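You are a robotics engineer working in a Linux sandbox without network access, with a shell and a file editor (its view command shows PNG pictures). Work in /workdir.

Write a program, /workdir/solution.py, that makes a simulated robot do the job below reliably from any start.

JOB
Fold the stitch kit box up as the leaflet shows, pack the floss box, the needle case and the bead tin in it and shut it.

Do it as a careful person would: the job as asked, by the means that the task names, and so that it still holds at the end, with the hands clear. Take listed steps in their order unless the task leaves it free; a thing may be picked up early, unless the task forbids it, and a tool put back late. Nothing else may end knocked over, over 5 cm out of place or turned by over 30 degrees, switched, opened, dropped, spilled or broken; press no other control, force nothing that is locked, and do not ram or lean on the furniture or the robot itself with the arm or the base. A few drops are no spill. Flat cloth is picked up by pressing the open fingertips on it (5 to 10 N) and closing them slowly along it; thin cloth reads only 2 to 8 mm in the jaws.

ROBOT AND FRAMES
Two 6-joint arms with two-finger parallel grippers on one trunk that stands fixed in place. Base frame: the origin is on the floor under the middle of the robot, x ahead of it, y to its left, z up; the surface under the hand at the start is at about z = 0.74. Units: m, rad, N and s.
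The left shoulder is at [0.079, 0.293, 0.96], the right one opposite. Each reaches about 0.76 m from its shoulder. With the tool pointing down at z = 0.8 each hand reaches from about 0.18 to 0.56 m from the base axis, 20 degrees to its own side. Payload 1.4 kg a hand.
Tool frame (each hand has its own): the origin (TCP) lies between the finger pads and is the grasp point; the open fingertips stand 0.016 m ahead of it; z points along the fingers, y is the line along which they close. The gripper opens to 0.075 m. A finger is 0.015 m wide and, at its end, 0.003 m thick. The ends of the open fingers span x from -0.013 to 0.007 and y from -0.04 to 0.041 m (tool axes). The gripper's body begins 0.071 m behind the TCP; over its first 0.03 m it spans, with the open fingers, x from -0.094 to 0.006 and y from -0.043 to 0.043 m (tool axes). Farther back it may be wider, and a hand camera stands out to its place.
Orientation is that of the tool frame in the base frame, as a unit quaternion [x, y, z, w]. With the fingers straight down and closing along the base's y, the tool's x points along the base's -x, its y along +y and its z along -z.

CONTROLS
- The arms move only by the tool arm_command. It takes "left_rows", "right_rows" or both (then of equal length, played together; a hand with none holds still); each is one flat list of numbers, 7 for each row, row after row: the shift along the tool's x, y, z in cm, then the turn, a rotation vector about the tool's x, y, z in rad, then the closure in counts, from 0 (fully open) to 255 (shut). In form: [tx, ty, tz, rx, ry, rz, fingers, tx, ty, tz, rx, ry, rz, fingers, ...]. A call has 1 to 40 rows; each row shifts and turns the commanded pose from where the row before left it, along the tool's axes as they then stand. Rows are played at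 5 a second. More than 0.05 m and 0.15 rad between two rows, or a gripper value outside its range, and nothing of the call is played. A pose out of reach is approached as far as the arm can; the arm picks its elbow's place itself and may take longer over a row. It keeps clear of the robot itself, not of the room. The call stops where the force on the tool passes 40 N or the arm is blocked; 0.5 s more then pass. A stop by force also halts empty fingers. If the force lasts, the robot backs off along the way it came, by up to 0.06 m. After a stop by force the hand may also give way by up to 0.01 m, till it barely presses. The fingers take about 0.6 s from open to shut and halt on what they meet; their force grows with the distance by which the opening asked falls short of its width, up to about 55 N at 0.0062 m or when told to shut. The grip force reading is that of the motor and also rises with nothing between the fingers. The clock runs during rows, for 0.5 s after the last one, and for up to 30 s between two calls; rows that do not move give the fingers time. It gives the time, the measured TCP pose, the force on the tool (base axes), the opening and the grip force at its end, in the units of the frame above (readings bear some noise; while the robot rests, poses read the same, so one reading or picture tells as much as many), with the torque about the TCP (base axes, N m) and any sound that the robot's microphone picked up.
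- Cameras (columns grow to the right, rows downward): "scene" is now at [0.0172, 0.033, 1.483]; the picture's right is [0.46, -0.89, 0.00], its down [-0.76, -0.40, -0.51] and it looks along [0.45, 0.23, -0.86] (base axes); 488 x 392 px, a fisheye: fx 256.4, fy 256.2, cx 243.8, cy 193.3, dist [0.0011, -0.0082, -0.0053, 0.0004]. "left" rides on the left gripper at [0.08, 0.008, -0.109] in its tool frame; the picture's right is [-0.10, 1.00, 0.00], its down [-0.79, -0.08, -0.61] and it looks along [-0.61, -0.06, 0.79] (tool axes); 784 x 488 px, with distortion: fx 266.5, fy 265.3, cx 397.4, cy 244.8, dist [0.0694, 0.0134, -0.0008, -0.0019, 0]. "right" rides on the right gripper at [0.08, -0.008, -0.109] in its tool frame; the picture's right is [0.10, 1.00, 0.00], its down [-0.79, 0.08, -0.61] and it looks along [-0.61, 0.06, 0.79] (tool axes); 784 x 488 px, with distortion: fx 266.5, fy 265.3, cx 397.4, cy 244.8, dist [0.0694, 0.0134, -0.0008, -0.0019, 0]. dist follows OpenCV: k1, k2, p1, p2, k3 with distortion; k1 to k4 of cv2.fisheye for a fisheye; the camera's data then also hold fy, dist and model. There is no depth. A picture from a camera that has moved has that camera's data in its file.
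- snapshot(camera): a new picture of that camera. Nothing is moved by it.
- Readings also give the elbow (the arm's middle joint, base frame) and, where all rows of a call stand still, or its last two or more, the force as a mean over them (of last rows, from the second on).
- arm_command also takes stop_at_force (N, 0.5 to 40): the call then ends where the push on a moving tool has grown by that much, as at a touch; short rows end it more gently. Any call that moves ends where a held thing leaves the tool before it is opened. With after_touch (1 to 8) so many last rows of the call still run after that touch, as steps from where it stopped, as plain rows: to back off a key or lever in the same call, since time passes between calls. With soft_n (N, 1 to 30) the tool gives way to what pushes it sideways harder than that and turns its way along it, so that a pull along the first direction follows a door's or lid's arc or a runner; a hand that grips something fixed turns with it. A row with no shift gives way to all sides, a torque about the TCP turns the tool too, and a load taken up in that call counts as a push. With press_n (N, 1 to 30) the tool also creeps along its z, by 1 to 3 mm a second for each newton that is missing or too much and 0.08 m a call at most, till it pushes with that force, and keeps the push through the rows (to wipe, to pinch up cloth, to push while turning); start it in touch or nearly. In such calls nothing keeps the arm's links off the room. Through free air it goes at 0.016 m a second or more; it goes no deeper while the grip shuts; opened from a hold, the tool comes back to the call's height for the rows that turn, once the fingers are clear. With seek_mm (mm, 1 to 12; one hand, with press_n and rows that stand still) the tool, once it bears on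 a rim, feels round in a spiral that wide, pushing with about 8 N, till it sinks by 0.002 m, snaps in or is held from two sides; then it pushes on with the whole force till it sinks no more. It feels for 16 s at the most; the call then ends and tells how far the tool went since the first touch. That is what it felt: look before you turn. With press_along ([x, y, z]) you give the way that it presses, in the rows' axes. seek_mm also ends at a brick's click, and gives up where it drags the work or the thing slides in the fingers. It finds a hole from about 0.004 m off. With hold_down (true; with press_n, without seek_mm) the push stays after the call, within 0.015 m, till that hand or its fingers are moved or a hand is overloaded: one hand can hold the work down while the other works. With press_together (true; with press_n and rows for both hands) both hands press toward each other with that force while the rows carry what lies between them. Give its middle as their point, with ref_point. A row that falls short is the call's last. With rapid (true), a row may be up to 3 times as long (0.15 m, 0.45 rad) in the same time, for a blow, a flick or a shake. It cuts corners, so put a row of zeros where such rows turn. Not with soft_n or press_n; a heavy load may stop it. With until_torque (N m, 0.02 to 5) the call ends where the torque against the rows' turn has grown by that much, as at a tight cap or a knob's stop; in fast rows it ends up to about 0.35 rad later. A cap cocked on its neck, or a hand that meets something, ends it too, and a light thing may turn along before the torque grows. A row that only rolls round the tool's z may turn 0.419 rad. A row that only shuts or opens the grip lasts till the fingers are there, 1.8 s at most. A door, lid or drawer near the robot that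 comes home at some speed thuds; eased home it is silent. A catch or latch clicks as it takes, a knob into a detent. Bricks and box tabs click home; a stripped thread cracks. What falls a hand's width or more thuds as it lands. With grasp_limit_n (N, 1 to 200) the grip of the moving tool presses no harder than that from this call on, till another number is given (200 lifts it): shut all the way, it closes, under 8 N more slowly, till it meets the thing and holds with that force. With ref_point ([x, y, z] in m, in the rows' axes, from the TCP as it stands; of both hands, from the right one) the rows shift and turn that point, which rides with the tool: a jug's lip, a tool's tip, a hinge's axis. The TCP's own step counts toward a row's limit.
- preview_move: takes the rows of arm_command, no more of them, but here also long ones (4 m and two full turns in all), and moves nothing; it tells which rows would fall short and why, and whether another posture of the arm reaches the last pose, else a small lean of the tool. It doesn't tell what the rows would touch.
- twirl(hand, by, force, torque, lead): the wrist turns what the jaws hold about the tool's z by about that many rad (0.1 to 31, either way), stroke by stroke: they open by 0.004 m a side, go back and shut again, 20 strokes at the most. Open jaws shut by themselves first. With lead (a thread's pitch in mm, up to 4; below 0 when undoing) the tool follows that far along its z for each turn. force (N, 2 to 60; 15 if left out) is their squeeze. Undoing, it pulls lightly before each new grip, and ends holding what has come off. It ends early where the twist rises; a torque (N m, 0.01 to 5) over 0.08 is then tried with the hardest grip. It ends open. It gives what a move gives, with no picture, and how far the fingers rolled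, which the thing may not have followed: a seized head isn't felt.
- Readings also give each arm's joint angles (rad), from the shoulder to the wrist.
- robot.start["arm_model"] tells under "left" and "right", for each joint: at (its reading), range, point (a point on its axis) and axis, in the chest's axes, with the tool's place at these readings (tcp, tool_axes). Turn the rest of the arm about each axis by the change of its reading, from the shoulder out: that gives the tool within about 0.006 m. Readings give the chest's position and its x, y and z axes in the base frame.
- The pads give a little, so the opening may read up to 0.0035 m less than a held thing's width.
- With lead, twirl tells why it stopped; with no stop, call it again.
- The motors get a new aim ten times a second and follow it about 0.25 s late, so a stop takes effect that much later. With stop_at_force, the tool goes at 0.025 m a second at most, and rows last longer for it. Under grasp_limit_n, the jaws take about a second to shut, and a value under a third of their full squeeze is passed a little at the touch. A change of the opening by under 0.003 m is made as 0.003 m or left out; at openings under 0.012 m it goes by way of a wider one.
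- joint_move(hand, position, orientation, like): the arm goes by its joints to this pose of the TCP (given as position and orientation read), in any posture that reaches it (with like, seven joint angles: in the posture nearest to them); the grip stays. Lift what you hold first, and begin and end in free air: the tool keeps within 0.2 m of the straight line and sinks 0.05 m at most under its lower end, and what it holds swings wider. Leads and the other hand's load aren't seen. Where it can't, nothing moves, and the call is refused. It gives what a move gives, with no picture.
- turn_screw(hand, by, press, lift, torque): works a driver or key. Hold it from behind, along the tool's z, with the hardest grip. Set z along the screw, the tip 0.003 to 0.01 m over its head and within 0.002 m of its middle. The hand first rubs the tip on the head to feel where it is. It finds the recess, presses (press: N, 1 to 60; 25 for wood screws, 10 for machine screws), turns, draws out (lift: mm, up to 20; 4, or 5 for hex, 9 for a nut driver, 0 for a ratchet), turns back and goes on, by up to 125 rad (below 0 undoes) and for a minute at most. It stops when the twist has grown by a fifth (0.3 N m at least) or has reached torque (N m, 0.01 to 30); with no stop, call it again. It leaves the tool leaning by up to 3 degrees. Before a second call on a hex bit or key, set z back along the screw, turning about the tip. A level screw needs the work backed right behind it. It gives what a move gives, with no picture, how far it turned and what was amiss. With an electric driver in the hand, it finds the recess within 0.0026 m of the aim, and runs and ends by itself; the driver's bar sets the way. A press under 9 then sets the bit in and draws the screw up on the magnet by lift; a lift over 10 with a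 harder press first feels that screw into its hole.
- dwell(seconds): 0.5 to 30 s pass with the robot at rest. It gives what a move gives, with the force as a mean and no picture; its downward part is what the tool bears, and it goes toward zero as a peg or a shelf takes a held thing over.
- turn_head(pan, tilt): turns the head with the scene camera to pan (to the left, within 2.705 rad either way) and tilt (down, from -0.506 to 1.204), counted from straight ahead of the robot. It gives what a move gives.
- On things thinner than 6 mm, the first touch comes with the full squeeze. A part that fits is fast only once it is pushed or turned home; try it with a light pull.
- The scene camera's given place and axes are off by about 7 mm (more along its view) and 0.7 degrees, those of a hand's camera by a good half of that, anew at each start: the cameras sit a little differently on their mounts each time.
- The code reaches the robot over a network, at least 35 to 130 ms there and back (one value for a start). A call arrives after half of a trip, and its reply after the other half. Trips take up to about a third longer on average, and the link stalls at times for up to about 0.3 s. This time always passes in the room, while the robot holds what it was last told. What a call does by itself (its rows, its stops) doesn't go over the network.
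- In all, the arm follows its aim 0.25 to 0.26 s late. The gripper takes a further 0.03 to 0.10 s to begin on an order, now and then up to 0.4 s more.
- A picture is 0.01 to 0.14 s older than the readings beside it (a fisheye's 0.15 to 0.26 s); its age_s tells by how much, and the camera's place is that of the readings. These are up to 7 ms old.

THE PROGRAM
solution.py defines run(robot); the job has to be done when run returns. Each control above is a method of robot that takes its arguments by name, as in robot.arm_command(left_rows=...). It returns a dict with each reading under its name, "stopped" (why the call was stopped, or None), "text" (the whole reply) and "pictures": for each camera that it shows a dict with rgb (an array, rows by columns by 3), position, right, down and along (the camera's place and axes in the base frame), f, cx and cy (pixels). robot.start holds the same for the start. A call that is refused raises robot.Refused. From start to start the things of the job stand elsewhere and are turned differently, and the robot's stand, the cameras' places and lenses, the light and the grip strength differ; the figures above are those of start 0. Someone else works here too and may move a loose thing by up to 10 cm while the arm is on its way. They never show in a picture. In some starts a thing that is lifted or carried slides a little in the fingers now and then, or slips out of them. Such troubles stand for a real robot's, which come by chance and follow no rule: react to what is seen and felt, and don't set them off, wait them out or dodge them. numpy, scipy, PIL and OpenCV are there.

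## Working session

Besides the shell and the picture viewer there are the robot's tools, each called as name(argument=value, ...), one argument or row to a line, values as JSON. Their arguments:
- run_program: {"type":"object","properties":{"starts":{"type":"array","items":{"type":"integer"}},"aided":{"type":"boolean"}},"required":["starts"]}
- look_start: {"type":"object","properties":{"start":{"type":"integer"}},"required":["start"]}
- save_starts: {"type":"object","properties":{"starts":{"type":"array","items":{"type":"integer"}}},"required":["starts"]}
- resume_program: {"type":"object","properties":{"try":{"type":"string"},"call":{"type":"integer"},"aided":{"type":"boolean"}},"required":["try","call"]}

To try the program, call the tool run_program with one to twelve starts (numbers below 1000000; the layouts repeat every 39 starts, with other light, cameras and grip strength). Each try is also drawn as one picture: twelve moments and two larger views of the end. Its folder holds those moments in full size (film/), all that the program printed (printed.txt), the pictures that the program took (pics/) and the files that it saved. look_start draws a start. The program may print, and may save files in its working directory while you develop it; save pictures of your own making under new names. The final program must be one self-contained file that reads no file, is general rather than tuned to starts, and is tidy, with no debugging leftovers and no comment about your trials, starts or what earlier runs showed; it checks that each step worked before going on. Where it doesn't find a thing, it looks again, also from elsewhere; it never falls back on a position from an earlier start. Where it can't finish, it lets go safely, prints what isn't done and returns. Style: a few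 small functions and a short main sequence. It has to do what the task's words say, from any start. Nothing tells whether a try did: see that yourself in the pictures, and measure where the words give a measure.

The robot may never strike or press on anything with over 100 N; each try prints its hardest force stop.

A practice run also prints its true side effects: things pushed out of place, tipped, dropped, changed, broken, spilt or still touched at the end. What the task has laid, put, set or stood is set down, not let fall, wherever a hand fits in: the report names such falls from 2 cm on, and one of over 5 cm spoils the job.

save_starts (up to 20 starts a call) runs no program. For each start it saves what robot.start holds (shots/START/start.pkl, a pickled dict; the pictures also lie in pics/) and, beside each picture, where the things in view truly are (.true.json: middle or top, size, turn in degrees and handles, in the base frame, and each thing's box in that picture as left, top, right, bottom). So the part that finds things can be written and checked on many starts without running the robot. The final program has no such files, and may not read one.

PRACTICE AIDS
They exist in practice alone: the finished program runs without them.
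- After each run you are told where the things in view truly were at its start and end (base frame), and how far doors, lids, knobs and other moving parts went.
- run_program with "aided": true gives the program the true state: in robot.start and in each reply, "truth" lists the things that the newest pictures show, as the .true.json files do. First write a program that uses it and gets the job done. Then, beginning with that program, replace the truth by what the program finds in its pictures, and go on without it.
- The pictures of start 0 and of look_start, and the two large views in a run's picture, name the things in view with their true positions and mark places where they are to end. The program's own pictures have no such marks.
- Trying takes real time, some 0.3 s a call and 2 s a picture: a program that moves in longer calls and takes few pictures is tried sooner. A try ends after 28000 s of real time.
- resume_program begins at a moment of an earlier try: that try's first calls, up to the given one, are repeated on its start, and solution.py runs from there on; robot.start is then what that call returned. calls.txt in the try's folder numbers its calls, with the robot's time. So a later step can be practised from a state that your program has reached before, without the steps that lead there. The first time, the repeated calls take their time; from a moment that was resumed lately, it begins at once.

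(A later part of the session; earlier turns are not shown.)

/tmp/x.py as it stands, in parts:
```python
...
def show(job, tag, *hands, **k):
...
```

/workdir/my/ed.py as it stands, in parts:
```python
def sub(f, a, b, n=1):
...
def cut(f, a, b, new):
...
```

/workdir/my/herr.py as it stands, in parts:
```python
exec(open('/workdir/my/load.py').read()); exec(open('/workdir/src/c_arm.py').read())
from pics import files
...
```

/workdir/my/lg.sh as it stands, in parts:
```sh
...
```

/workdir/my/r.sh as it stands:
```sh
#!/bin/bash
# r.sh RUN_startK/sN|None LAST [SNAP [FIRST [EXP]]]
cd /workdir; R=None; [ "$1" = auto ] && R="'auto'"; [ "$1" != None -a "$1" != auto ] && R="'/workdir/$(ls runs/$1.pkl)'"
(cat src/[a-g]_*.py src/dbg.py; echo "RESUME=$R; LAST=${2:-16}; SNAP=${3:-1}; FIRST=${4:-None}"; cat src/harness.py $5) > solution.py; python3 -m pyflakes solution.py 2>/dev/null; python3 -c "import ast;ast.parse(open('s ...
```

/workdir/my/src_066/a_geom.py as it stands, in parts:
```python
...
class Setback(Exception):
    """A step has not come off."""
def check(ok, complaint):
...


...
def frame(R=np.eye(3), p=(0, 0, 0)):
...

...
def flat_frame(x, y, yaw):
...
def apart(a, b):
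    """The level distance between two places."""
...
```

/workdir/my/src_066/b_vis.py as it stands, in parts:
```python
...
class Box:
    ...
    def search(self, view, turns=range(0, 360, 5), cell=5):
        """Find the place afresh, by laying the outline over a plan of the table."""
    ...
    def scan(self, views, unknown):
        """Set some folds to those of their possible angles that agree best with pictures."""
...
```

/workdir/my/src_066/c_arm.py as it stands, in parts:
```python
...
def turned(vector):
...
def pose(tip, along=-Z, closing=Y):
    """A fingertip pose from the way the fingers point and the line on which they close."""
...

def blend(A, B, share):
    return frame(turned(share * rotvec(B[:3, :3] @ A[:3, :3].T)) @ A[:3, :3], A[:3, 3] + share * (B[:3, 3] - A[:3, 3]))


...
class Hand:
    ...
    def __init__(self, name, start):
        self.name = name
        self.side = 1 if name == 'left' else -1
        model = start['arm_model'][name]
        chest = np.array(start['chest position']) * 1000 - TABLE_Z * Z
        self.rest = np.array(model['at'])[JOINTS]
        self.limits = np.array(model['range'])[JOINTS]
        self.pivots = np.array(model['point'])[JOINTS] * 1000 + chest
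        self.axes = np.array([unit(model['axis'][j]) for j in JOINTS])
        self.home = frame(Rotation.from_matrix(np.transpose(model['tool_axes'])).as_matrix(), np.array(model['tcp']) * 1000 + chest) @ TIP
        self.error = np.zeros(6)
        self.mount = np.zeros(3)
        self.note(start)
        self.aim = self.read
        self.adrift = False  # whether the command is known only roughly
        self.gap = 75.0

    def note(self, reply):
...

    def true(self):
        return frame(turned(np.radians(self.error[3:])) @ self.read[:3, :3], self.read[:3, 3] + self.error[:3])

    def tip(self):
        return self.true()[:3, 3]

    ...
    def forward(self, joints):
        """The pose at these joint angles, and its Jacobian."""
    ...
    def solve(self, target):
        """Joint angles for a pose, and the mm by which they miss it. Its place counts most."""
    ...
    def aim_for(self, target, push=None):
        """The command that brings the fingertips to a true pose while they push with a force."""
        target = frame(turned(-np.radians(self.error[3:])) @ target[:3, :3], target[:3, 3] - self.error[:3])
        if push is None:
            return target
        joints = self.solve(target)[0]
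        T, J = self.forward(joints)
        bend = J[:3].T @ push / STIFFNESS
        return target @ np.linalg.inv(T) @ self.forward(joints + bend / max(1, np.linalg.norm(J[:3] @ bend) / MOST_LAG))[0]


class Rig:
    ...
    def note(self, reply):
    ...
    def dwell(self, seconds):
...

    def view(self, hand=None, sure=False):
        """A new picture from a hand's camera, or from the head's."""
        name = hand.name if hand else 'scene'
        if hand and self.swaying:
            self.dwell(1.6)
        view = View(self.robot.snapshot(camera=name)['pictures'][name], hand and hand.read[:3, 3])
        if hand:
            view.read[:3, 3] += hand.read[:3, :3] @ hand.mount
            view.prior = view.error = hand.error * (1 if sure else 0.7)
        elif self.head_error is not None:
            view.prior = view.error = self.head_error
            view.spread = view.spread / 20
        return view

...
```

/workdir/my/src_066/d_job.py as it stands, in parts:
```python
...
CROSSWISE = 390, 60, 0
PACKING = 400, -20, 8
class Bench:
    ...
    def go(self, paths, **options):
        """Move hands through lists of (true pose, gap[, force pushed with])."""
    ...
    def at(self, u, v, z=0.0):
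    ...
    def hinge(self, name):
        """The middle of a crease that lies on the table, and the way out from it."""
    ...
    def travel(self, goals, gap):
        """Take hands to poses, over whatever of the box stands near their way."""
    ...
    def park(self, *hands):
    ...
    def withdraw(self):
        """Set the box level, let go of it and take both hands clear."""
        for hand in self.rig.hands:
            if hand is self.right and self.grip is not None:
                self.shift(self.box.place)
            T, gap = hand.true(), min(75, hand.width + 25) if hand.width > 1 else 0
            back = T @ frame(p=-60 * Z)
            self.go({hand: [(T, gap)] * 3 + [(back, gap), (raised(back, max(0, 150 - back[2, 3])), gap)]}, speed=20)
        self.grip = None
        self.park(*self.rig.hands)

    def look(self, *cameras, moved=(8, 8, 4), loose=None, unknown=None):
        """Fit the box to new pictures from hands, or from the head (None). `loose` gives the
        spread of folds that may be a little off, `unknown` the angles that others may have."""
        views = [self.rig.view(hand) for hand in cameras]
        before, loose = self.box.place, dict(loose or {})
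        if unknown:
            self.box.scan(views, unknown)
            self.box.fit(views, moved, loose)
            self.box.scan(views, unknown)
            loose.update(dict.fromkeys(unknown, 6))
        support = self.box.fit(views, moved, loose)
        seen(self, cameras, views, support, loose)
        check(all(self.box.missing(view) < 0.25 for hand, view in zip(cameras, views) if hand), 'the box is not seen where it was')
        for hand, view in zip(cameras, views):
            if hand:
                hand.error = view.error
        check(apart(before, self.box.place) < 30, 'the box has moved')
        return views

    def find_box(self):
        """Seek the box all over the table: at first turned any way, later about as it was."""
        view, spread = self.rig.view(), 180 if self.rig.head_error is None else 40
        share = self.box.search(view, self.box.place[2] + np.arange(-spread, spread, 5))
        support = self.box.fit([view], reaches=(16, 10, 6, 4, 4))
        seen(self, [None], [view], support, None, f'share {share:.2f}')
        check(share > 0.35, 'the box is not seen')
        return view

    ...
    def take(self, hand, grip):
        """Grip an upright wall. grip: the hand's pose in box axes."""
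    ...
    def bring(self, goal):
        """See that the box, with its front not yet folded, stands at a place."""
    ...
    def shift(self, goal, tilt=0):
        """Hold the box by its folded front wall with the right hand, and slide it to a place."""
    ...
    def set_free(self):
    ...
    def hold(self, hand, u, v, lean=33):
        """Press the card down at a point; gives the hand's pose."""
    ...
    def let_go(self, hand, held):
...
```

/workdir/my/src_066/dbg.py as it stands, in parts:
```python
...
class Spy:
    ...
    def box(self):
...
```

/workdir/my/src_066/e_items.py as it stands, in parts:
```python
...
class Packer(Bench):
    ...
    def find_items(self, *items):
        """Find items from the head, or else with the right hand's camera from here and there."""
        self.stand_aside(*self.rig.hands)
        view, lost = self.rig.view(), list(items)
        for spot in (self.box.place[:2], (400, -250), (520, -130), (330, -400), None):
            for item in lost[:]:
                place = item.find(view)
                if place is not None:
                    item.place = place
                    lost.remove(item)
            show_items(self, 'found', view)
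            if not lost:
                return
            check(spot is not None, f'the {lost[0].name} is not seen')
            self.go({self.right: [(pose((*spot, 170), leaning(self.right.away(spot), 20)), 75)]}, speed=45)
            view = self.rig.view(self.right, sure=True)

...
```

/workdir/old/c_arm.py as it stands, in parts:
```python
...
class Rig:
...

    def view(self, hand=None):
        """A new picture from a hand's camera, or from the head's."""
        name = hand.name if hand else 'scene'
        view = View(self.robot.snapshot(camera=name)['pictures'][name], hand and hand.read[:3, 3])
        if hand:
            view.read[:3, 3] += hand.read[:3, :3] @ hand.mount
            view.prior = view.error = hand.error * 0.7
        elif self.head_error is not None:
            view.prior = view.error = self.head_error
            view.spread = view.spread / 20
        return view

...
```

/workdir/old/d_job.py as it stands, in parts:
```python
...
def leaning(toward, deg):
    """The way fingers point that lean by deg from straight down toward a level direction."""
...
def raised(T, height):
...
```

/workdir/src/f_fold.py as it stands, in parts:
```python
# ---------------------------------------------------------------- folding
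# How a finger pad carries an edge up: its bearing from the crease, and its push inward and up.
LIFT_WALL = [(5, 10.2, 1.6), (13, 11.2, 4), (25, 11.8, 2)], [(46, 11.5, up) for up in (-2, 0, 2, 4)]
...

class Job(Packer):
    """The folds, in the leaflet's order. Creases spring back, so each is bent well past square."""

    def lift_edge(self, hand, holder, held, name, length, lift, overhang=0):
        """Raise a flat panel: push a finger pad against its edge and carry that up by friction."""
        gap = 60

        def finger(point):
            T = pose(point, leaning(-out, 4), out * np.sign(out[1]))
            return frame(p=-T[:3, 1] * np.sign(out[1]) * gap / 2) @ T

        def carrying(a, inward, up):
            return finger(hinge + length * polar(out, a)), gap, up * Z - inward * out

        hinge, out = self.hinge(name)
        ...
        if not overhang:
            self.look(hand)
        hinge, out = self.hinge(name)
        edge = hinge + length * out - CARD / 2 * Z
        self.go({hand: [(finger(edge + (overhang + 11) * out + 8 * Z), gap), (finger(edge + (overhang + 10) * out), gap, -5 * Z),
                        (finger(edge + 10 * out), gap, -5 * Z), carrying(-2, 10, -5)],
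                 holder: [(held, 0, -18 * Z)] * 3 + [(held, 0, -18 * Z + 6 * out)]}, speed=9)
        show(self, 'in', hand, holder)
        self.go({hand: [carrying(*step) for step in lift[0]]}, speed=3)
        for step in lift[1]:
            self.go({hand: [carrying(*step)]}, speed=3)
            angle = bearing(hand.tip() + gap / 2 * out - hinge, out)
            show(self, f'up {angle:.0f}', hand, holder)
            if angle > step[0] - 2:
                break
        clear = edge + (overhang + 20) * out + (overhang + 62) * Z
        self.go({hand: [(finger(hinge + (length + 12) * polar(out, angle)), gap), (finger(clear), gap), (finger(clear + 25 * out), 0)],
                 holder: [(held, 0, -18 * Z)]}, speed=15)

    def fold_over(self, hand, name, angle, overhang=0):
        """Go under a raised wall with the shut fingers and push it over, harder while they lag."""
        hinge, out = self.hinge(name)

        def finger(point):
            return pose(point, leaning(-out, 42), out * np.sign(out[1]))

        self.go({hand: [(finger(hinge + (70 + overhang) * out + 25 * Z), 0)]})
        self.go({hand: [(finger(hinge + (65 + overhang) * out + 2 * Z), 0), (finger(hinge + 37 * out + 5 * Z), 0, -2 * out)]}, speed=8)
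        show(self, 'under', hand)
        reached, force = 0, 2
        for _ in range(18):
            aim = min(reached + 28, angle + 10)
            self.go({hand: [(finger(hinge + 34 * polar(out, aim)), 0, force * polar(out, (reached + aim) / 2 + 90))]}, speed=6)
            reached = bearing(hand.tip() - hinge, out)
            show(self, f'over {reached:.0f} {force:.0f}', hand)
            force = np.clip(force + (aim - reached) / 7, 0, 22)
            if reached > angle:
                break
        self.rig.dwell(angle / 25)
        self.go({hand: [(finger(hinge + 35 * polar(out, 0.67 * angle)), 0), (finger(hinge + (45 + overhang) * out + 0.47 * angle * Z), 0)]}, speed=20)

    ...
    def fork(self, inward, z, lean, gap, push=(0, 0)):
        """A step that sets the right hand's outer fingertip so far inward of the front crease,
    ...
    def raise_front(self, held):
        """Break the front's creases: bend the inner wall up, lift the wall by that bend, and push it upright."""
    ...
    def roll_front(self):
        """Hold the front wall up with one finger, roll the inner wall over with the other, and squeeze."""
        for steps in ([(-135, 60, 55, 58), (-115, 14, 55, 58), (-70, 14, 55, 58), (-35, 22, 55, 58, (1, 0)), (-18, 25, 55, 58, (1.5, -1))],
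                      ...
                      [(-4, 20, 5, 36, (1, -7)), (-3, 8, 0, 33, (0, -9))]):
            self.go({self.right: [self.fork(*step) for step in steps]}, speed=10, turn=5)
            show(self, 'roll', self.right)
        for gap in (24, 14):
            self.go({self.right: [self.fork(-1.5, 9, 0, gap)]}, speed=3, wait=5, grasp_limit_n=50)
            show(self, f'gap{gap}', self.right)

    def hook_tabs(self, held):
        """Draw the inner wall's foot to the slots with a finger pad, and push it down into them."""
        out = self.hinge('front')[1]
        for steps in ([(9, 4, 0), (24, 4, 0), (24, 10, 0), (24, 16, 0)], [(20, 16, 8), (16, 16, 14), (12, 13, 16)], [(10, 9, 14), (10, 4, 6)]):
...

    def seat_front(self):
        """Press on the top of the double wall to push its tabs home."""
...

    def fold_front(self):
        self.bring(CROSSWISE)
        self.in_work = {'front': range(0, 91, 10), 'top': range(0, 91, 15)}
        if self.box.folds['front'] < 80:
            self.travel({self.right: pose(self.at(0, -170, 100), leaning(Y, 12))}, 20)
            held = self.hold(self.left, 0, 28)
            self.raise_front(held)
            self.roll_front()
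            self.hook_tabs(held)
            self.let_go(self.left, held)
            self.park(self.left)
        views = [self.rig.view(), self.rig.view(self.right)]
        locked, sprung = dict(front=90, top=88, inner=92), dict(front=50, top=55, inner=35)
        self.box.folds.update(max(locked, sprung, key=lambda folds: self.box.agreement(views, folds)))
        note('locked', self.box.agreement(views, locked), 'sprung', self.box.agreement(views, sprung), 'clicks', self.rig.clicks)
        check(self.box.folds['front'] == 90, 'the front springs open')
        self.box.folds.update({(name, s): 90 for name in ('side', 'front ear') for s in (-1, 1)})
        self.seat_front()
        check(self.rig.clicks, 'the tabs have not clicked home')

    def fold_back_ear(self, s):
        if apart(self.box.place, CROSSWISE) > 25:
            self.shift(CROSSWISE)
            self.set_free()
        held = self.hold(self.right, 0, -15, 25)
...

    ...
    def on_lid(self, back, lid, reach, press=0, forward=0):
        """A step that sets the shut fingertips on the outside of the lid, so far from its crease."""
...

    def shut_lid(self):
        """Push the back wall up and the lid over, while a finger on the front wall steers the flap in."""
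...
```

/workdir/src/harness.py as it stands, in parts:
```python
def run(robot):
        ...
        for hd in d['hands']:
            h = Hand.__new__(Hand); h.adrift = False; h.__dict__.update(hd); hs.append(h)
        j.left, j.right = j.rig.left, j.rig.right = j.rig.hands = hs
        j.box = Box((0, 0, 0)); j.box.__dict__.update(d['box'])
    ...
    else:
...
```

View /workdir/my/a.png

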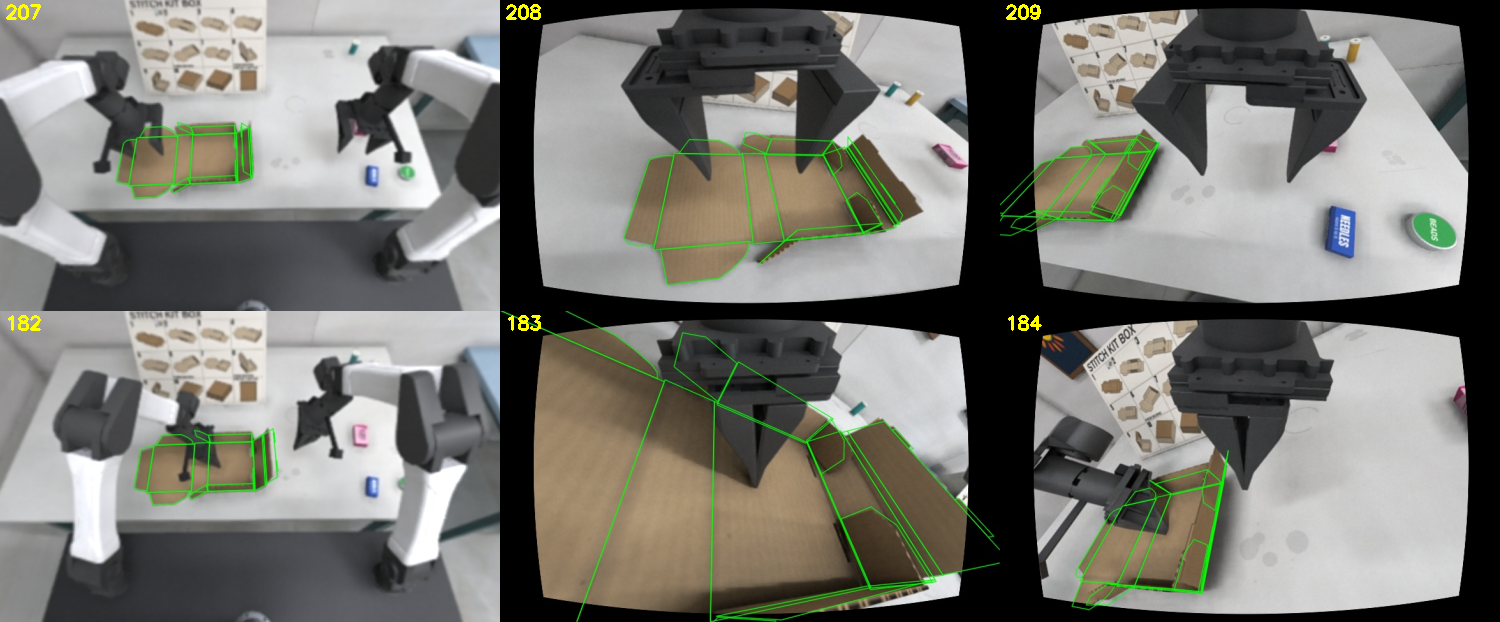

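```bash
cd /workdir; for d in runs/05[89]* runs/060*; do N=1 my/fl.sh $(basename $d) 30 2>/dev/null | grep -m1 ' up '; done; grep -h "heard" runs/06[0-9]*/log.txt | sed 's/.*heard/heard/' | sort | uniq -c
cat > /tmp/e.py <<'EOF'
exec(open('/workdir/my/ed.py').read())
F='c_arm.py'
sub(F, "        self.error = np.zeros(6)\n", "        self.offsets = np.zeros(6)  # a shift, and the angles by which the wrist's joints are misread\n        self.learnt = []  # the offsets found at each look\n")
cut(F, "    def true(self):", "    def tip(self):", '''    def effect(self, joints):
        """How each of the offsets shifts and turns the fingertips."""
        J = self.forward(joints)[1][:, 3:]
        return np.hstack([np.eye(6)[:, :3], np.vstack([np.radians(J[:3]), J[3:]])])

    def learn(self, error):
        """Take in by how much a picture shows the fingertips shifted and turned from their reading."""
        self.offsets = np.linalg.solve(self.effect(self.joints), error)
        self.learnt.append(self.offsets)

    def usual_error(self):
        """Fall back on the error that all looks so far lead one to expect in this posture."""
        effect = self.effect(self.joints)
        error = np.median([effect @ offsets for offsets in self.learnt or [self.offsets]], 0)
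        self.offsets = np.linalg.solve(effect, error)
        return error

    def true(self):
        return displaced(self.read, self.effect(self.joints) @ self.offsets)

''')
sub(F, '''def blend(A, B, share):''', '''def displaced(T, error):
    return frame(turned(np.radians(error[3:])) @ T[:3, :3], T[:3, 3] + error[:3])


def blend(A, B, share):''')
sub(F, "        target = frame(turned(-np.radians(self.error[3:])) @ target[:3, :3], target[:3, 3] - self.error[:3])\n", "        target = displaced(target, -self.effect(self.solve(target)[0]) @ self.offsets)\n")
sub(F, "def view(self, hand=None, sure=False):", "def view(self, hand=None):")
sub(F, "            view.prior = view.error = hand.error * (1 if sure else 0.7)\n", "            view.prior = view.error = hand.usual_error()\n            if len(hand.learnt) > 1:\n                view.spread = np.array([5, 5, 5, 1.5, 1.5, 1.5])\n")
sub('e_items.py', ", sure=True", "", 2)
sub('d_job.py', "hand.error = view.error", "hand.learn(view.error)")
sub('d_job.py', "        for hand in self.rig.hands:\n            hand.error = np.zeros(6)\n", "")
F='f_fold.py'
cut(F, "# How a finger pad", "class Job", '''# How a finger pad carries an edge up, in steps of its bearing from the crease and its push inward and up:
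# the first steps, those to try in turn after them, and the bearing that is enough.
LIFT_WALL = [(5, 10.2, 1.6), (13, 11.2, 4), (25, 11.8, 2)], [(46, 11.5, up) for up in (-2, 0, 2, 4)], 44
LIFT_STRIP = [(5, 10.2, 1.6), (13, 10.6, 1.65)], [(25, inward, -0.6) for inward in (10.8, 12, 13.2, 14.4)], 35.5


''')
sub(F, "        gap = 60\n", "        gap, (first, tries, enough) = 60, lift\n")
sub(F, "for step in lift[0]]", "for step in first]"); sub(F, "for step in lift[1]:", "for step in tries:"); sub(F, "if angle > step[0] - 2:", "if angle > enough:")
sub(F, "(finger(hinge + 37 * out + 5 * Z), 0, -2 * out)]}, speed=8)", "(finger(hinge + 37 * out + 5 * Z), 0, -2 * out)]}, speed=6)")
sub(F, '''            show(self, 'roll', self.right)
        for gap in (24, 14):
            self.go({self.right: [self.fork(-1.5, 9, 0, gap)]}, speed=3, wait=5, grasp_limit_n=50)
            show(self, f'gap{gap}', self.right)
''', '''            show(self, 'roll', self.right)
        check(self.right.tip()[2] < 30, 'the inner wall does not roll over')
''')
sub(F, ", roll the inner wall over with the other, and squeeze.", ", and roll the inner wall over with the other.")
sub(F, '''"""Draw the inner wall's foot to the slots with a finger pad, and push it down into them."""
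''', '''"""Squeeze the double wall, draw its foot to the slots with a finger pad, and push it down into them."""
        for gap in (24, 14):
            self.go({self.right: [self.fork(-1.5, 9, 0, gap)]}, speed=3, wait=5, grasp_limit_n=50)
            show(self, f'gap{gap}', self.right)
''')
cut(F, "    def fold_front(self):", "    def fold_back_ear", '''    def fold_front(self):
        self.bring(CROSSWISE)
        self.in_work = {'front': range(0, 91, 10), 'top': range(0, 91, 15), 'inner': (0, 45, 90)}
        self.travel({self.right: pose(self.at(0, -170, 100), leaning(Y, 12))}, 20)
        held = self.hold(self.left, 0, 28)
        if self.box.folds['front'] < 80:
            self.raise_front(held)
            self.roll_front()
        else:
            self.look(self.right)
            self.go({self.right: [self.fork(-8, z, 0, 45) for z in (75, 9)]}, speed=15)
        self.hook_tabs(held)
        self.let_go(self.left, held)
        self.park(self.left)
        if not self.rig.clicks:
            self.box.scan([self.rig.view(hand) for hand in (None, *self.rig.hands)], self.in_work)
            note('scan', [self.box.folds[name] for name in self.in_work])
            check(self.box.folds['front'] >= 80 and self.box.folds['inner'] > 60, 'the front springs open')
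        self.box.folds.update(front=90, top=88, inner=92)
        self.box.folds.update({(name, s): 90 for name in ('side', 'front ear') for s in (-1, 1)})
        self.seat_front()
        check(self.rig.clicks, 'the tabs have not clicked home')

''')
sub('harness.py', "h.adrift = False; h.__dict__.update(hd); hs.append(h)", "h.adrift = False; h.__dict__.update(hd); hs.append(h)\n            if 'learnt' not in hd: h.learnt = []; h.learn(hd['error'])")
EOF
python3 /tmp/e.py; my/r.sh None 16 0; N=9 my/lg.sh 066_start3 16 16 | head -40
```

```text
132 up r[0 -102 51] F[1 7 -4] w60 |  WT57 IW14
140 up r[0 -110 47] F[1 6 -2] w61 |  FW1 WT45 IW13
130 up r[-0 -98 54] F[2 6 0] w60 |  FW7 WT56 IW12
192 up 51 r[4 -83 58] F[0 4 -1] w60 |  FW8 WT71 IW13
203 up 49 r[-1 -86 54] F[1 4 -2] w60 |  FW7 WT73 IW12
141 up 38 r[-0 -107 53 ] F[1 7 -4] w60 |  WT52 IW14
194 up 44 r[2 -92 51] F[1 5 -1] w60 |  FW7 WT64 IW11
158 up 53 r[4 -87 64] F[2 5 -1] w60 |  FW7 WT68 IW13
154 up 50 r[-2 -85 53] F[10 9 -2] w60 |  FW5 WT81 IW11
149 up 45 r[-2 -100 58] F[1 5 -5] w61 |  WT61 IW14
204 up 56 r[-2 -81 59] F[1 4 -2] w60 |  FW5 WT84 IW12
147 up 53 r[-1 -79 56] F[1 5 -1] w60 |  FW8 WT80 IW11
164 up 54 r[-0 -83 61] F[0 3 -3] w60 |  WT78 IW12
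     14 heard: click, click
===== 16 shut the lid
404 look n194 [395.4 -8.4 8.5] r[0 -3 0 -2 2 0] | box[398 -12 1] 9 WT83.0 IW96.1 BW25 LID4 FL76? LBE100 LLW91 RLW94?
405 gripped t900 r[-2.8 -64.7 35.8] F[0 -1 0] w9 | box[398 -13 2] 9 WT83.1 IW97.4 BW25 LID4 FL76? LBE99 LLW91 RLW94?
409 look n503 [395.8 -14.5 9.8] BW24 r[1 -8 1 -2 2 1] | box[398 -13 2] 10 WT83.1 IW97.4 BW25 LID4 FL76 LBE99 LLW91? RLW94?
410 55 t911 l[-2.5 157.2 112.8] F[-2 -1 2] r[-4 -68.7 36.2] F[-1 -2 1] w9 | box[398 -14 2] 10 WT83.0 IW97.4 BW49 LID7 FL76 LBE99? LLW91 RLW94
411 lid24 t914 l[-5.7 44.8 129.9] F[6 -4 -2] r[-5.1 -66 34.7] F[0 2 -3] w9 | box[398 -14 1] 10 WT83.0 IW97.5 BW90 LID14 FL76 LBE99? LLW91 RLW94
412 horn t917 l[-6.6 43.7 129.2] F[2 -2 -1] r[-4.8 -67.8 41.9] F[-1 2 0] w23 | box[399 -13 2] 9 WT82.4 IW96.7 BW90 LID15 FL76 LBE99? LLW91 RLW94
413 40 42 t919 l[-6.7 26.3 117.2] F[2 -2 -1] r[-4.7 -68 42.2] F[-5 2 1] w23 | box[399 -13 1] 9 WT82.4 IW96.7 BW91 LID29 FL76 LBE99? LLW91 RLW94
414 56 42 t920 l[-6.9 5.5 102.1] F[2 -3 0] r[-4.9 -67.9 41.9] F[-1 1 0] w23 | box[399 -13 2] 9 WT82.4 IW96.7 BW91 LID48 FL76 LBE99 LLW91 RLW94
415 56 17 t923 l[-6.6 6.5 103.6] F[2 -5 -2] r[-5.5 -69.2 37.8] F[6 4 0] w20 | box[399 -14 1] 10 WT82.4 IW96.7 BW90 LID46 FL85 LBE99 LLW91 RLW94
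416 66 17 t924 l[-6.5 6.2 103.4] F[4 -11 -8] r[-4.3 -69.1 37.2] F[2 5 1] w19 | box[399 -16 1] 10 WT82.4 IW96.7 BW91 LID46 FL87 LBE99 LLW91 RLW94
417 76 17 t926 l[-7.8 6.2 101.8] F[5 -14 -15] r[-5.2 -69.2 37.1] F[2 5 2] w19 | box[400 -16 1] 10 WT82.4 IW96.7 BW91 LID47 FL87 LBE99 LLW91 RLW94
418 78 17 t927 l[-7.8 6.4 101.2] F[1 -12 -21] r[-5.2 -69.5 37 ] F[1 5 1] w19 | box[400 -16 1] 10 WT82.4 IW96.7 BW90 LID47 FL87 LBE99 LLW91 RLW94
419 78 17 t929 l[-7.8 7.3 100.7] F[0 -12 -24] r[-5 -68.7 36.7] F[2 5 2] w19 | box[400 -17 1] 10 WT82.4 IW96.7 BW90 LID47 FL87 LBE99 LLW91 RLW94
Setback (shut the lid): the lid does not go down
423 look n70 [384.1 -40.2 -10.2] share 0.24 | box[397 -16 1] 11 WT82.4 IW96.6 BW47 LID24 FL76 LBE99 LLW91 RLW94
Setback (shut the lid): the box is not seen
427 look n76 [395 -35.3 -4.5] share 0.25 | box[397 -16 1] 11 WT82.4 IW96.6 BW47 LID24 FL76 LBE99 LLW91 RLW94
Setback (shut the lid): the box is not seen
431 look n55 [389.7 -35.9 -9.5] share 0.25 | box[397 -16 1] 11 WT82.4 IW96.6 BW47 LID24 FL76 LBE99 LLW91 RLW94
Setback (shut the lid): the box is not seen
##### 16 call 431 t949 False box[397 -16 1] 11 WT82.4 IW96.6 BW47 LID24 FL76 LBE99 LLW91 RLW94
END box[397 -16 1] 11 WT82.4 IW96.6 BW47 LID24 FL76 LBE99 LLW91 RLW94 fuv[28 24 13]-1 nuv[23 -25 11]0 buv[-43 -5 12]-9
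```

```bash
cd /workdir; for d in runs/059* runs/060* runs/066*; do grep -q "===== 16" $d/log.txt && (echo $(basename $d); N=9 my/lg.sh $(basename $d) 16 16 | grep -E "^ ?[0-9]+ (56|66|76) " | sed -E 's/box\[.*BW/BW/; s/ L[BL][EW].*//; s/ t[0-9]+//; s/\.[0-9]//g; s/^ ?[0-9]+ //' | head -4 | awk '{printf "%s   ||  ", $0} NR==2{print ""} END{print ""}' | sed -E 's/ r\[[^|]*\|//g'); done
```

```text
059_start0
56 42 l[2 14 89] F[3 -5 -1] BW91 LID55 FL76   ||  56 17 l[1 12 89] F[2 -4 -3] BW91 LID56 FL103   ||  
66 17 l[2 6 79 ] F[7 -9 -4] BW91 LID65 FL107   ||  76 17 l[2 3 67] F[2 -5 -7] BW90 LID75 FL105   ||  
059_start23
56 42 l[-6 13 87 ] F[3 -5 0] BW91 LID58 FL77   ||  56 17 l[-5 13 87] F[2 -3 -2] BW91 LID58 FL108   ||  
66 17 l[-6 9 79] F[4 -9 -7] BW91 LID65 FL109   ||  76 17 l[-6 7 74] F[2 -8 -13] BW90 LID69 FL105   ||  
059_start29
56 42 l[3 -2 91] F[7 -7 -1] BW90 LID59 FL75   ||  56 17 l[4 -3 93] F[2 -4 -1] BW90 LID59 FL106   ||  
66 17 l[4 -10 80] F[-1 -4 -4] BW90 LID68 FL107   ||  76 17 l[5 -10 59] F[0 -2 -5] BW87 LID86 FL102   ||  
059_start5
56 42 l[-3 11 89] F[-1 -2 -1] BW91 LID55 FL77   ||  56 17 l[-3 10 89] F[2 -4 -1] BW90 LID56 FL103   ||  
66 17 l[-4 3 78] F[4 -6 -4] BW90 LID66 FL107   ||  76 17 l[-4 2 72] F[3 -7 -9] BW90 LID71 FL105   ||  
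060_start13
56 42 l[-1 8 94] F[2 -3 -2] BW91 LID54 FL75   ||  56 17 l[-1 6 95 ] F[2 -3 -1] BW91 LID55 FL102   ||  
66 17 l[-0 -0 81 ] F[3 -3 -3] BW91 LID67 FL108   ||  76 17 l[-0 -2 75] F[3 -6 -9] BW90 LID70 FL106   ||  
060_start21
56 42 l[-4 7 87 ] F[2 -4 -1] BW91 LID60 FL76   ||  56 17 l[-4 6 87] F[1 -4 -2] BW91 LID60 FL105   ||  
66 17 l[-4 1 78] F[3 -6 -5] BW91 LID67 FL108   ||  76 17 l[-4 0 67 ] F[0 -5 -8] BW88 LID79 FL104   ||  
060_start27
56 42 l[-3 11 87] F[6 -7 -1] BW91 LID57 FL76   ||  56 17 l[-3 10 88] F[2 -4 -1] BW91 LID57 FL108   ||  
66 17 l[-3 4 79] F[2 -6 -5] BW91 LID65 FL106   ||  76 17 l[-3 3 74] F[3 -8 -11] BW91 LID68 FL104   ||  
060_start28
56 42 l[-1 9 90] F[5 -5 -1] BW91 LID55 FL74   ||  56 17 l[-1 8 91] F[3 -4 -1] BW91 LID56 FL105   ||  
66 17 l[-1 2 81] F[3 -5 -5] BW91 LID65 FL108   ||  76 17 l[-2 0 67] F[4 -6 -6] BW89 LID78 FL104   ||  
060_start35
56 42 l[0 17 93] F[3 -6 -4] BW91 LID58 FL73   ||  56 17 l[-0 16 93] F[2 -6 -4] BW91 LID58 FL108   ||  
66 17 l[-0 11 83] F[3 -10 -8] BW91 LID66 FL107   ||  76 17 l[0 10 77] F[1 -9 -14] BW90 LID70 FL105   ||  
066_start2
56 42 l[-2 9 88] F[4 -6 -1] BW91 LID59 FL75   ||  56 17 l[-2 7 89] F[2 -4 -1] BW91 LID60 FL105   ||  
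66 17 l[-1 2 79] F[-3 -2 -4] BW91 LID68 FL108   ||  76 17 l[-1 0 73] F[0 -4 -12] BW90 LID72 FL106   ||  
066_start25
56 42 l[1 11 87] F[3 -8 -2] BW91 LID60 FL74   ||  56 17 l[1 5 93] F[2 -4 -3] BW90 LID59 FL107   ||  
66 17 l[1 -0 82 ] F[3 -9 -8] BW90 LID68 FL107   ||  76 17 l[2 -0 63] F[1 -4 -10] BW87 LID86 FL102   ||  
066_start3
56 42 l[-6 5 102] F[2 -3 0] BW91 LID48 FL76   ||  56 17 l[-6 6 103] F[2 -5 -2] BW90 LID46 FL85   ||  
66 17 l[-6 6 103] F[4 -11 -8] BW91 LID46 FL87   ||  76 17 l[-7 6 101] F[5 -14 -15] BW91 LID47 FL87   ||  
066_start7
56 42 l[-2 7 88] F[3 -6 -2] BW91 LID59 FL74   ||  56 17 l[-2 5 90] F[2 -4 -3] BW91 LID59 FL106   ||  
66 17 l[-3 0 79] F[6 -10 -6] BW91 LID67 FL106   ||  76 17 l[-2 0 69] F[2 -7 -10] BW88 LID78 FL104   ||  
```

```bash
cd /workdir; for s in 2 24 4 7; do echo "== $s"; N=9 W=210 my/lg.sh 066_start$s | grep -B4 -E "Setback.*(not where|not in the fingers|side springs)" | sed -E 's/\.[0-9]\b//g'; done
```

```text
== 2
##### 0 call 10 t10 True box[344 82 1] 1
===== 1 make room
 12 found f[548 -66 107] n[499 -218 78] b[309 -298 58 ] | f[550 -66 10]-74 n[501 -220 8]75 b[312 -303 9]79
 15 hover [414 -223 66] lean 0 | f[550 -66 10]-74 n[414 -236 8]66 b[312 -303 9]79
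Setback (make room): the needle case is not where it was
--
 25 grasped t44 r[415 -232 5] F[0 0 0] w31 | f[550 -66 10]-74 n[415 -236 9]66 b[312 -303 9]79
 28 down t50 r[158 -453 2] F[-3 0 -3] w31 | f[550 -66 10]-74 n[510 -365 9]-11 b[312 -303 9]79
 31 found f[548 -67 105] n[505 -362 -9] b[310 -298 -5] | f[550 -66 10]-74 n[510 -365 8]-11 b[312 -303 9]79
 34 hover [567 -43 109] lean 34 | f[552 -59 10]-72 n[510 -365 8]-11 b[312 -303 9]79
Setback (make room): the floss box is not where it was
--
===== 13 pack the floss box
309 slid t691 r[-16 -69 20 ] F[-4 -3 -4] w9 | box[395 -10 3] 10 t1 BW26 LID1 FL75? LBE100 LLW91 RLW93
312 found f[335 -407 -23] n[505 -362 -8] b[309 -298 57] | f[341 -413 10]-26 n[510 -365 8]-11 b[312 -303 9]79
315 hover [336 -435 -25] lean 0 | f[341 -413 10]-26 n[510 -365 8]-11 b[312 -303 9]79
Setback (pack the floss box): the floss box is not where it was
== 24
 16 grasped t25 r[432 -246 3] F[-1 -1 1] w43 | f[625 -120 10]-82 n[496 -91 8]44 b[435 -246 9]-55
 19 down t30 r[-327 -449 4 ] F[3 -4 -4] w43 | f[625 -120 10]-82 n[496 -91 8]44 b[512 -370 9]-73
 22 found f[624 -110 97 ] n[496 -84 44] b[511 -363 3] | f[625 -120 10]-82 n[496 -91 8]44 b[512 -370 9]-73
 25 hover None lean 0 | f[625 -120 10]-82 n[442 -158 8]46 b[512 -370 9]-73
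Setback (make room): the needle case is not where it was
== 4
===== 1 make room
 12 found f[273 -216 68] n[372 -355 10 ] b[362 -242 60] | f[277 -214 10]67 n[373 -355 8]9 b[365 -244 9]-31
 15 hover [361 -241 59] lean 0 | f[277 -214 10]67 n[373 -355 8]9 b[365 -244 9]-31
 16 grasped t28 r[361 -242 4] F[-1 0 0] | f[277 -214 10]67 n[373 -355 8]9 b[421 -223 9]-28
Setback (make room): the bead tin is not in the fingers
== 7
121 over 145 9 t229 l[57 2 21] F[-6 -3 -12] | box[381 0 1] 90 RS147
122 over 148 11 t230 l[56 2 20] F[-10 -4 -17] | box[381 0 1] 90 RS149
123 over 153 13 t230 l[55 2 17] F[-6 -1 -15] | box[381 0 1] 90 RS154 RFE-55 RBE-55
130 look n381 [379 -1 90] RS79 r[-2 -6 -1 -4 2 0] l[-1 -2 -4 2 0 1] | box[381 1 1] 90 RS94
Setback (fold up the right side): the side springs back
```

```bash
cd /workdir; cat > /tmp/e.py <<'EOF'
exec(open('/workdir/my/ed.py').read())
sub('d_job.py', "        share = self.box.search(view, self.box.place[2] + np.arange(-spread, spread, 5))\n", """        for _ in range(2 if self.in_work else 1):
            self.box.scan([view], self.in_work)
            share = self.box.search(view, self.box.place[2] + np.arange(-spread, spread, 5))
""")
F='f_fold.py'
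cut(F, "    def shut_lid(self):", None, '''    def steer_flap(self):
        """Push the back wall up and the lid over, while a finger on the front wall steers the flap in."""
        def horn(lean):
            return self.fork(-1.5, 37, lean, np.interp(lean, (17, 42), (19, 23)), (2, -1))

        hand, guide = self.rig.hands
        if apart(self.box.place, PACKING) > 25:
            self.shift(PACKING)
            self.set_free()
        self.take(guide, pose((0, -68, 35)))
        held, out = flat_frame(*self.box.place) @ pose((0, -68, 35)), self.hinge('back')[1]
        self.go({hand: [(pose((380, 330, 200), leaning(-Y, 30)), 0), self.on_lid(25, 0, 190)]}, speed=40)
        self.look(None, guide, loose={'back': 10})
        self.go({hand: [self.on_lid(back, 0, reach) for back, reach in ((4, 165), (5, 117), (25, 112), (40, 102), (55, 85))]}, speed=20)
        show(self, '55', hand, guide, snap=True)
        self.go({hand: [self.on_lid(70, 0, 82), self.on_lid(90, 0, 82, 1), self.on_lid(90, 12, 82, 2), self.on_lid(90, 24, 80, 2.5)], guide: [(held, 0, -4 * Z + out)]}, speed=12)
        show(self, 'lid24', hand, guide, snap=True)
        self.go({guide: [self.fork(-1.5, 35, 0, 23, (2, -1))] * 2 + [horn(42)]}, speed=8, turn=5)
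        show(self, 'horn', hand, guide, snap=True)
        for lean, low_enough, pushes in ((42, 92, ((40, 2.5), (56, 2.5), (58, 3.5), (60, 4.5), (62, 6))), (17, 65, ((66, 5), (76, 7), (78, 10), (78, 13)))):
            self.go({guide: [horn(lean)]}, speed=6, turn=3)
            for lid, press in pushes:
                if hand.tip()[2] > low_enough:
                    self.go({hand: [self.on_lid(90, lid, 80, press, 2 * (lid > 50))]}, speed=6, turn=3)
                    show(self, f'{lid} {lean}', hand, guide, snap=True)
        check(hand.tip()[2] < 68, 'the lid does not go down')
        self.go({guide: [self.fork(-3, 38, 17, 19), self.fork(-10, 62, 17, 19), self.fork(-30, 75, 25, 19)], hand: [self.on_lid(90, 80, 80, 6, 1)]}, speed=8)
        show(self, 'out', hand, guide, snap=True)

    def shut_lid(self):
        """Bring the lid down with its flap inside the front wall, and press it home."""
        hand, folds = self.left, self.box.folds
        self.in_work = {'back': range(10, 95, 10), 'lid': range(0, 100, 10)}
        if folds['back'] + folds['lid'] < 150:
            self.steer_flap()
        else:
            self.travel({hand: self.on_lid(90, 60, 80)[0]}, 0)
        for press in (3, 4.5, 6, 8, 11):
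            if hand.tip()[2] > 50:
                self.go({hand: [self.on_lid(90, 90, 80, press, 1)]}, speed=3, wait=1)
                show(self, f'press{press}', hand)
        self.go({hand: [self.on_lid(90, 90, 80), (raised(self.on_lid(90, 90, 80)[0], 70), 0)]}, speed=10)
        self.rig.dwell(2)
        folds.update(back=90, lid=90, flap=90)
        self.look(None, self.right, loose={'back': 3}, unknown={'lid': range(0, 100, 5)})
        check(folds['lid'] > 84, 'the lid springs open')
''')
EOF
python3 /tmp/e.py; cat > /tmp/x.py <<'EOF'

_shut = Job.shut_lid
def shut_again(self):
    if not self.__dict__.get('again'):
        self.again = True; self.box.place = np.array([395.8, -14.5, 9.8]); self.in_work = {'back': range(10, 95, 10), 'lid': range(0, 100, 10)}; raise Setback('test')
    _shut(self)
Job.shut_lid = shut_again
EOF
my/r.sh 066_start3/s16 16 1 16 /tmp/x.py
```

```text
(no output)
```

resume_program(
  try="066_start3",
  call=431,
  aided=true,
)

```text
start 3: the program ran to its end; ended at 1028 s after 55 calls; force stops 0; side effects: none; picture: runs/071_start3/film.png
truly, at the start (base frame, m): stitch kit box middle [0.391, 0.101, 0.741], turned -38.0 degrees; floss box middle [0.485, -0.161, 0.75], turned -98.0 degrees; stitch kit box inside top [0.392, 0.103, 0.743], turned -38.0 degrees; needle case middle [0.32, -0.216, 0.748], turned 121.0 degrees; bead tin middle [0.4, -0.18, 0.749], turned -167.0 degrees; stitch kit box left front ear middle [0.244, 0.092, 0.741], turned to -0.0 degrees (shut 90.0, open 0.0); stitch kit box wall top middle [0.315, 0.004, 0.741], turned to -0.0 degrees (shut 90.0, open 0.0); stitch kit box front wall middle [0.332, 0.026, 0.741], turned to -0.0 degrees (shut 90.0, open 0.0); stitch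 kit box inner wall middle [0.299, -0.017, 0.741], turned to 0.0 degrees (shut 90.0, open 0.0); stitch kit box left side middle [0.303, 0.169, 0.741], turned to 0.0 degrees (shut 90.0, open 0.0); stitch kit box right front ear middle [0.419, -0.043, 0.741], turned to -0.0 degrees (shut 90.0, open 0.0); stitch kit box left back ear middle [0.362, 0.244, 0.741], turned to 0.0 degrees (shut 90.0, open 0.0); stitch kit box right side middle [0.478, 0.034, 0.741], turned to 0.0 degrees (shut 90.0, open 0.0); stitch kit box back wall middle [0.449, 0.177, 0.741], turned to -0.0 degrees (shut 90.0, open 0.0); stitch kit box right back ear middle [0.536, 0.109, 0.741], turned to 0.0 degrees (shut 90.0, open 0.0); stitch kit box left lid wing middle [0.427, 0.312, 0.741], turned to 0.0 degrees (shut 90.0, open 0.0)
truly, at the end (base frame, m): stitch kit box middle [0.395, -0.014, 0.741], turned 11.0 degrees; stitch kit box left front ear middle [0.352, -0.092, 0.766], turned to 89.6 degrees (shut 90.0, open 0.0); stitch kit box wall top middle [0.409, -0.081, 0.79], turned to 81.7 degrees (shut 90.0, open 0.0); stitch kit box front wall middle [0.409, -0.084, 0.766], turned to 89.5 degrees (shut 90.0, open 0.0); stitch kit box inner wall middle [0.408, -0.077, 0.767], turned to 97.4 degrees (shut 90.0, open 0.0); stitch kit box lid flap middle [0.407, -0.073, 0.763], turned to 84.4 degrees (shut 90.0, open 0.0); stitch kit box back wall middle [0.381, 0.058, 0.766], turned to 87.6 degrees (shut 90.0, open 0.0); stitch kit box left back ear middle [0.324, 0.042, 0.766], turned to 89.4 degrees (shut 90.0, open 0.0); stitch kit box left side middle [0.31, -0.03, 0.766], turned to 89.9 degrees (shut 90.0, open 0.0); stitch kit box left lid wing middle [0.314, -0.024, 0.768], turned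 to 91.1 degrees (shut 90.0, open 0.0); stitch kit box lid middle [0.394, -0.007, 0.786], turned to 95.3 degrees (shut 90.0, open 0.0); stitch kit box right side middle [0.48, 0.003, 0.766], turned to 89.7 degrees (shut 90.0, open 0.0)
truly, parts that move: stitch kit box left front ear turns from 90 (shut) to 0 (open) degrees: -0 at the start, -73.6 to 148.9 on the way, 89.6 at the end; stitch kit box wall top turns from 90 (shut) to 0 (open) degrees: -0 at the start, -0 to 97.5 on the way, 81.7 at the end; stitch kit box front wall turns from 90 (shut) to 0 (open) degrees: -0 at the start, -0.2 to 90.8 on the way, 89.5 at the end; stitch kit box inner wall turns from 90 (shut) to 0 (open) degrees: 0 at the start, 0 to 109.5 on the way, 97.4 at the end; stitch kit box left side turns from 90 (shut) to 0 (open) degrees: 0 at the start, 0 to 159.7 on the way, 89.9 at the end; stitch kit box right front ear turns from 90 (shut) to 0 (open) degrees: -0 at the start, -19.1 to 134.8 on the way, 89.6 at the end; stitch kit box left back ear turns from 90 (shut) to 0 (open) degrees: 0 at the start, -74.8 to 172 on the way, 89.4 at the end; stitch kit box right side turns from 90 (shut) to 0 (open) degrees: 0 at the start, 0 to 143 on the way, 89.7 at the end
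```

```bash
cd /workdir; N=9 my/lg.sh 071 | sed -E 's/ WT[^ ]* IW[^ ]*//; s/ L[BL][EW].*//; s/\.[0-9]\b//g'
```

```text
===== 16 shut the lid
Setback (shut the lid): test
435 look n352 [394 -17 10] share 0.67 | box[397 -16 1] 11 BW47 LID24 FL76
439 look n695 [394 -17 10] BW48 LID23 l[0 -3 1 -2 0 1] r[-2 -3 1 -1 2 1] | box[397 -16 1] 11 BW47 LID24 FL76
442 look n191 [394 -13 10] r[0 -5 -2 -2 1 1] | box[397 -16 1] 11 BW47 LID24 FL76
443 gripped t971 r[-3 -65 38] F[0 0 0] w9 | box[397 -17 1] 11 BW47 LID24 FL76
447 look n449 [394 -17 10] BW48 r[1 -8 -2 -2 1 1] | box[397 -17 1] 11 BW47 LID24 FL76
449 55 t981 l[-4 153 113] F[-1 0 1] r[-3 -69 38] F[1 -1 0] w9 | box[397 -17 1] 11 BW47 LID24 FL76
451 lid24 t984 l[-7 43 131] F[2 -3 -1] r[-3 -67 38] F[2 3 -4] w9 | box[397 -17 1] 11 BW81 LID32 FL76
453 horn t987 l[-6 39 131] F[2 -2 0] r[-2 -67 46] F[2 0 0] w23 | box[396 -13 1] 11 BW82 LID33 FL76
456 40 42 t990 l[-6 18 121] F[-2 -1 -1] r[-2 -67 46] F[-1 0 -1] w23 | box[396 -13 1] 11 BW90 LID37 FL76
458 56 42 t992 l[-6 0 105] F[3 -3 -1] r[-2 -67 46] F[0 -1 0] w23 | box[396 -13 1] 11 BW90 LID52 FL76
460 58 42 t993 l[-6 -3 101 ] F[3 -5 1] r[-2 -67 46] F[1 0 -1] w23 | box[396 -13 1] 11 BW90 LID56 FL76
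462 60 42 t994 l[-6 -5 98] F[0 -2 -1] r[-2 -67 46] F[0 0 -1] w23 | box[396 -13 1] 11 BW90 LID58 FL76
464 62 42 t995 l[-7 -4 97] F[-3 -4 -3] r[-3 -67 46] F[4 0 -1] w23 | box[397 -15 1] 11 BW90 LID59 FL76
467 66 17 t998 l[-7 -8 90] F[4 -7 -3] r[-4 -67 38] F[1 1 0] w19 | box[397 -15 1] 11 BW90 LID64 FL102
469 76 17 t1000 l[-7 -12 72] F[4 -4 -3] r[-4 -69 37] F[2 2 0] w20 | box[397 -15 1] 11 BW90 LID78 FL104
471 78 17 t1002 l[-6 -10 61] F[-1 0 -5] r[-3 -69 37] F[3 2 2] w20 | box[396 -14 1] 11 BW87 LID89 FL99
473 out t1005 l[-6 -9 61] F[1 -1 -1] r[-3 -98 78] F[-2 0 1] w20 | box[396 -14 1] 11 BW87 LID88 FL90
474 press3 t1006 l[-5 -9 56] F[2 -1 -1] | box[396 -14 1] 11 BW88 LID92 FL88
475 press4 t1008 l[-6 -10 54] F[-1 1 -2] | box[396 -14 1] 11 BW87 LID93 FL87
476 press6 t1009 l[-4 -8 50] F[4 -3 -4] | box[395 -14 1] 11 BW88 LID95 FL84
477 press8 t1011 l[-5 -8 50] F[0 1 -5] | box[395 -14 1] 11 BW88 LID95 FL84
478 press11 t1013 l[-5 -7 49] F[0 0 -9] | box[395 -14 1] 11 BW88 LID95 FL84
482 look n421 [393 -14 10] BW86 LID95 r[-1 -5 -2 -1 1 1] | box[395 -14 1] 11 BW88 LID95 FL84
##### 16 call 482 t1019 True box[395 -14 1] 11 BW88 LID95 FL84
END box[395 -14 1] 11 BW88 LID95 FL84
```

```bash
cd /workdir; my/r.sh None 16 0
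```

```text
(no output)
```

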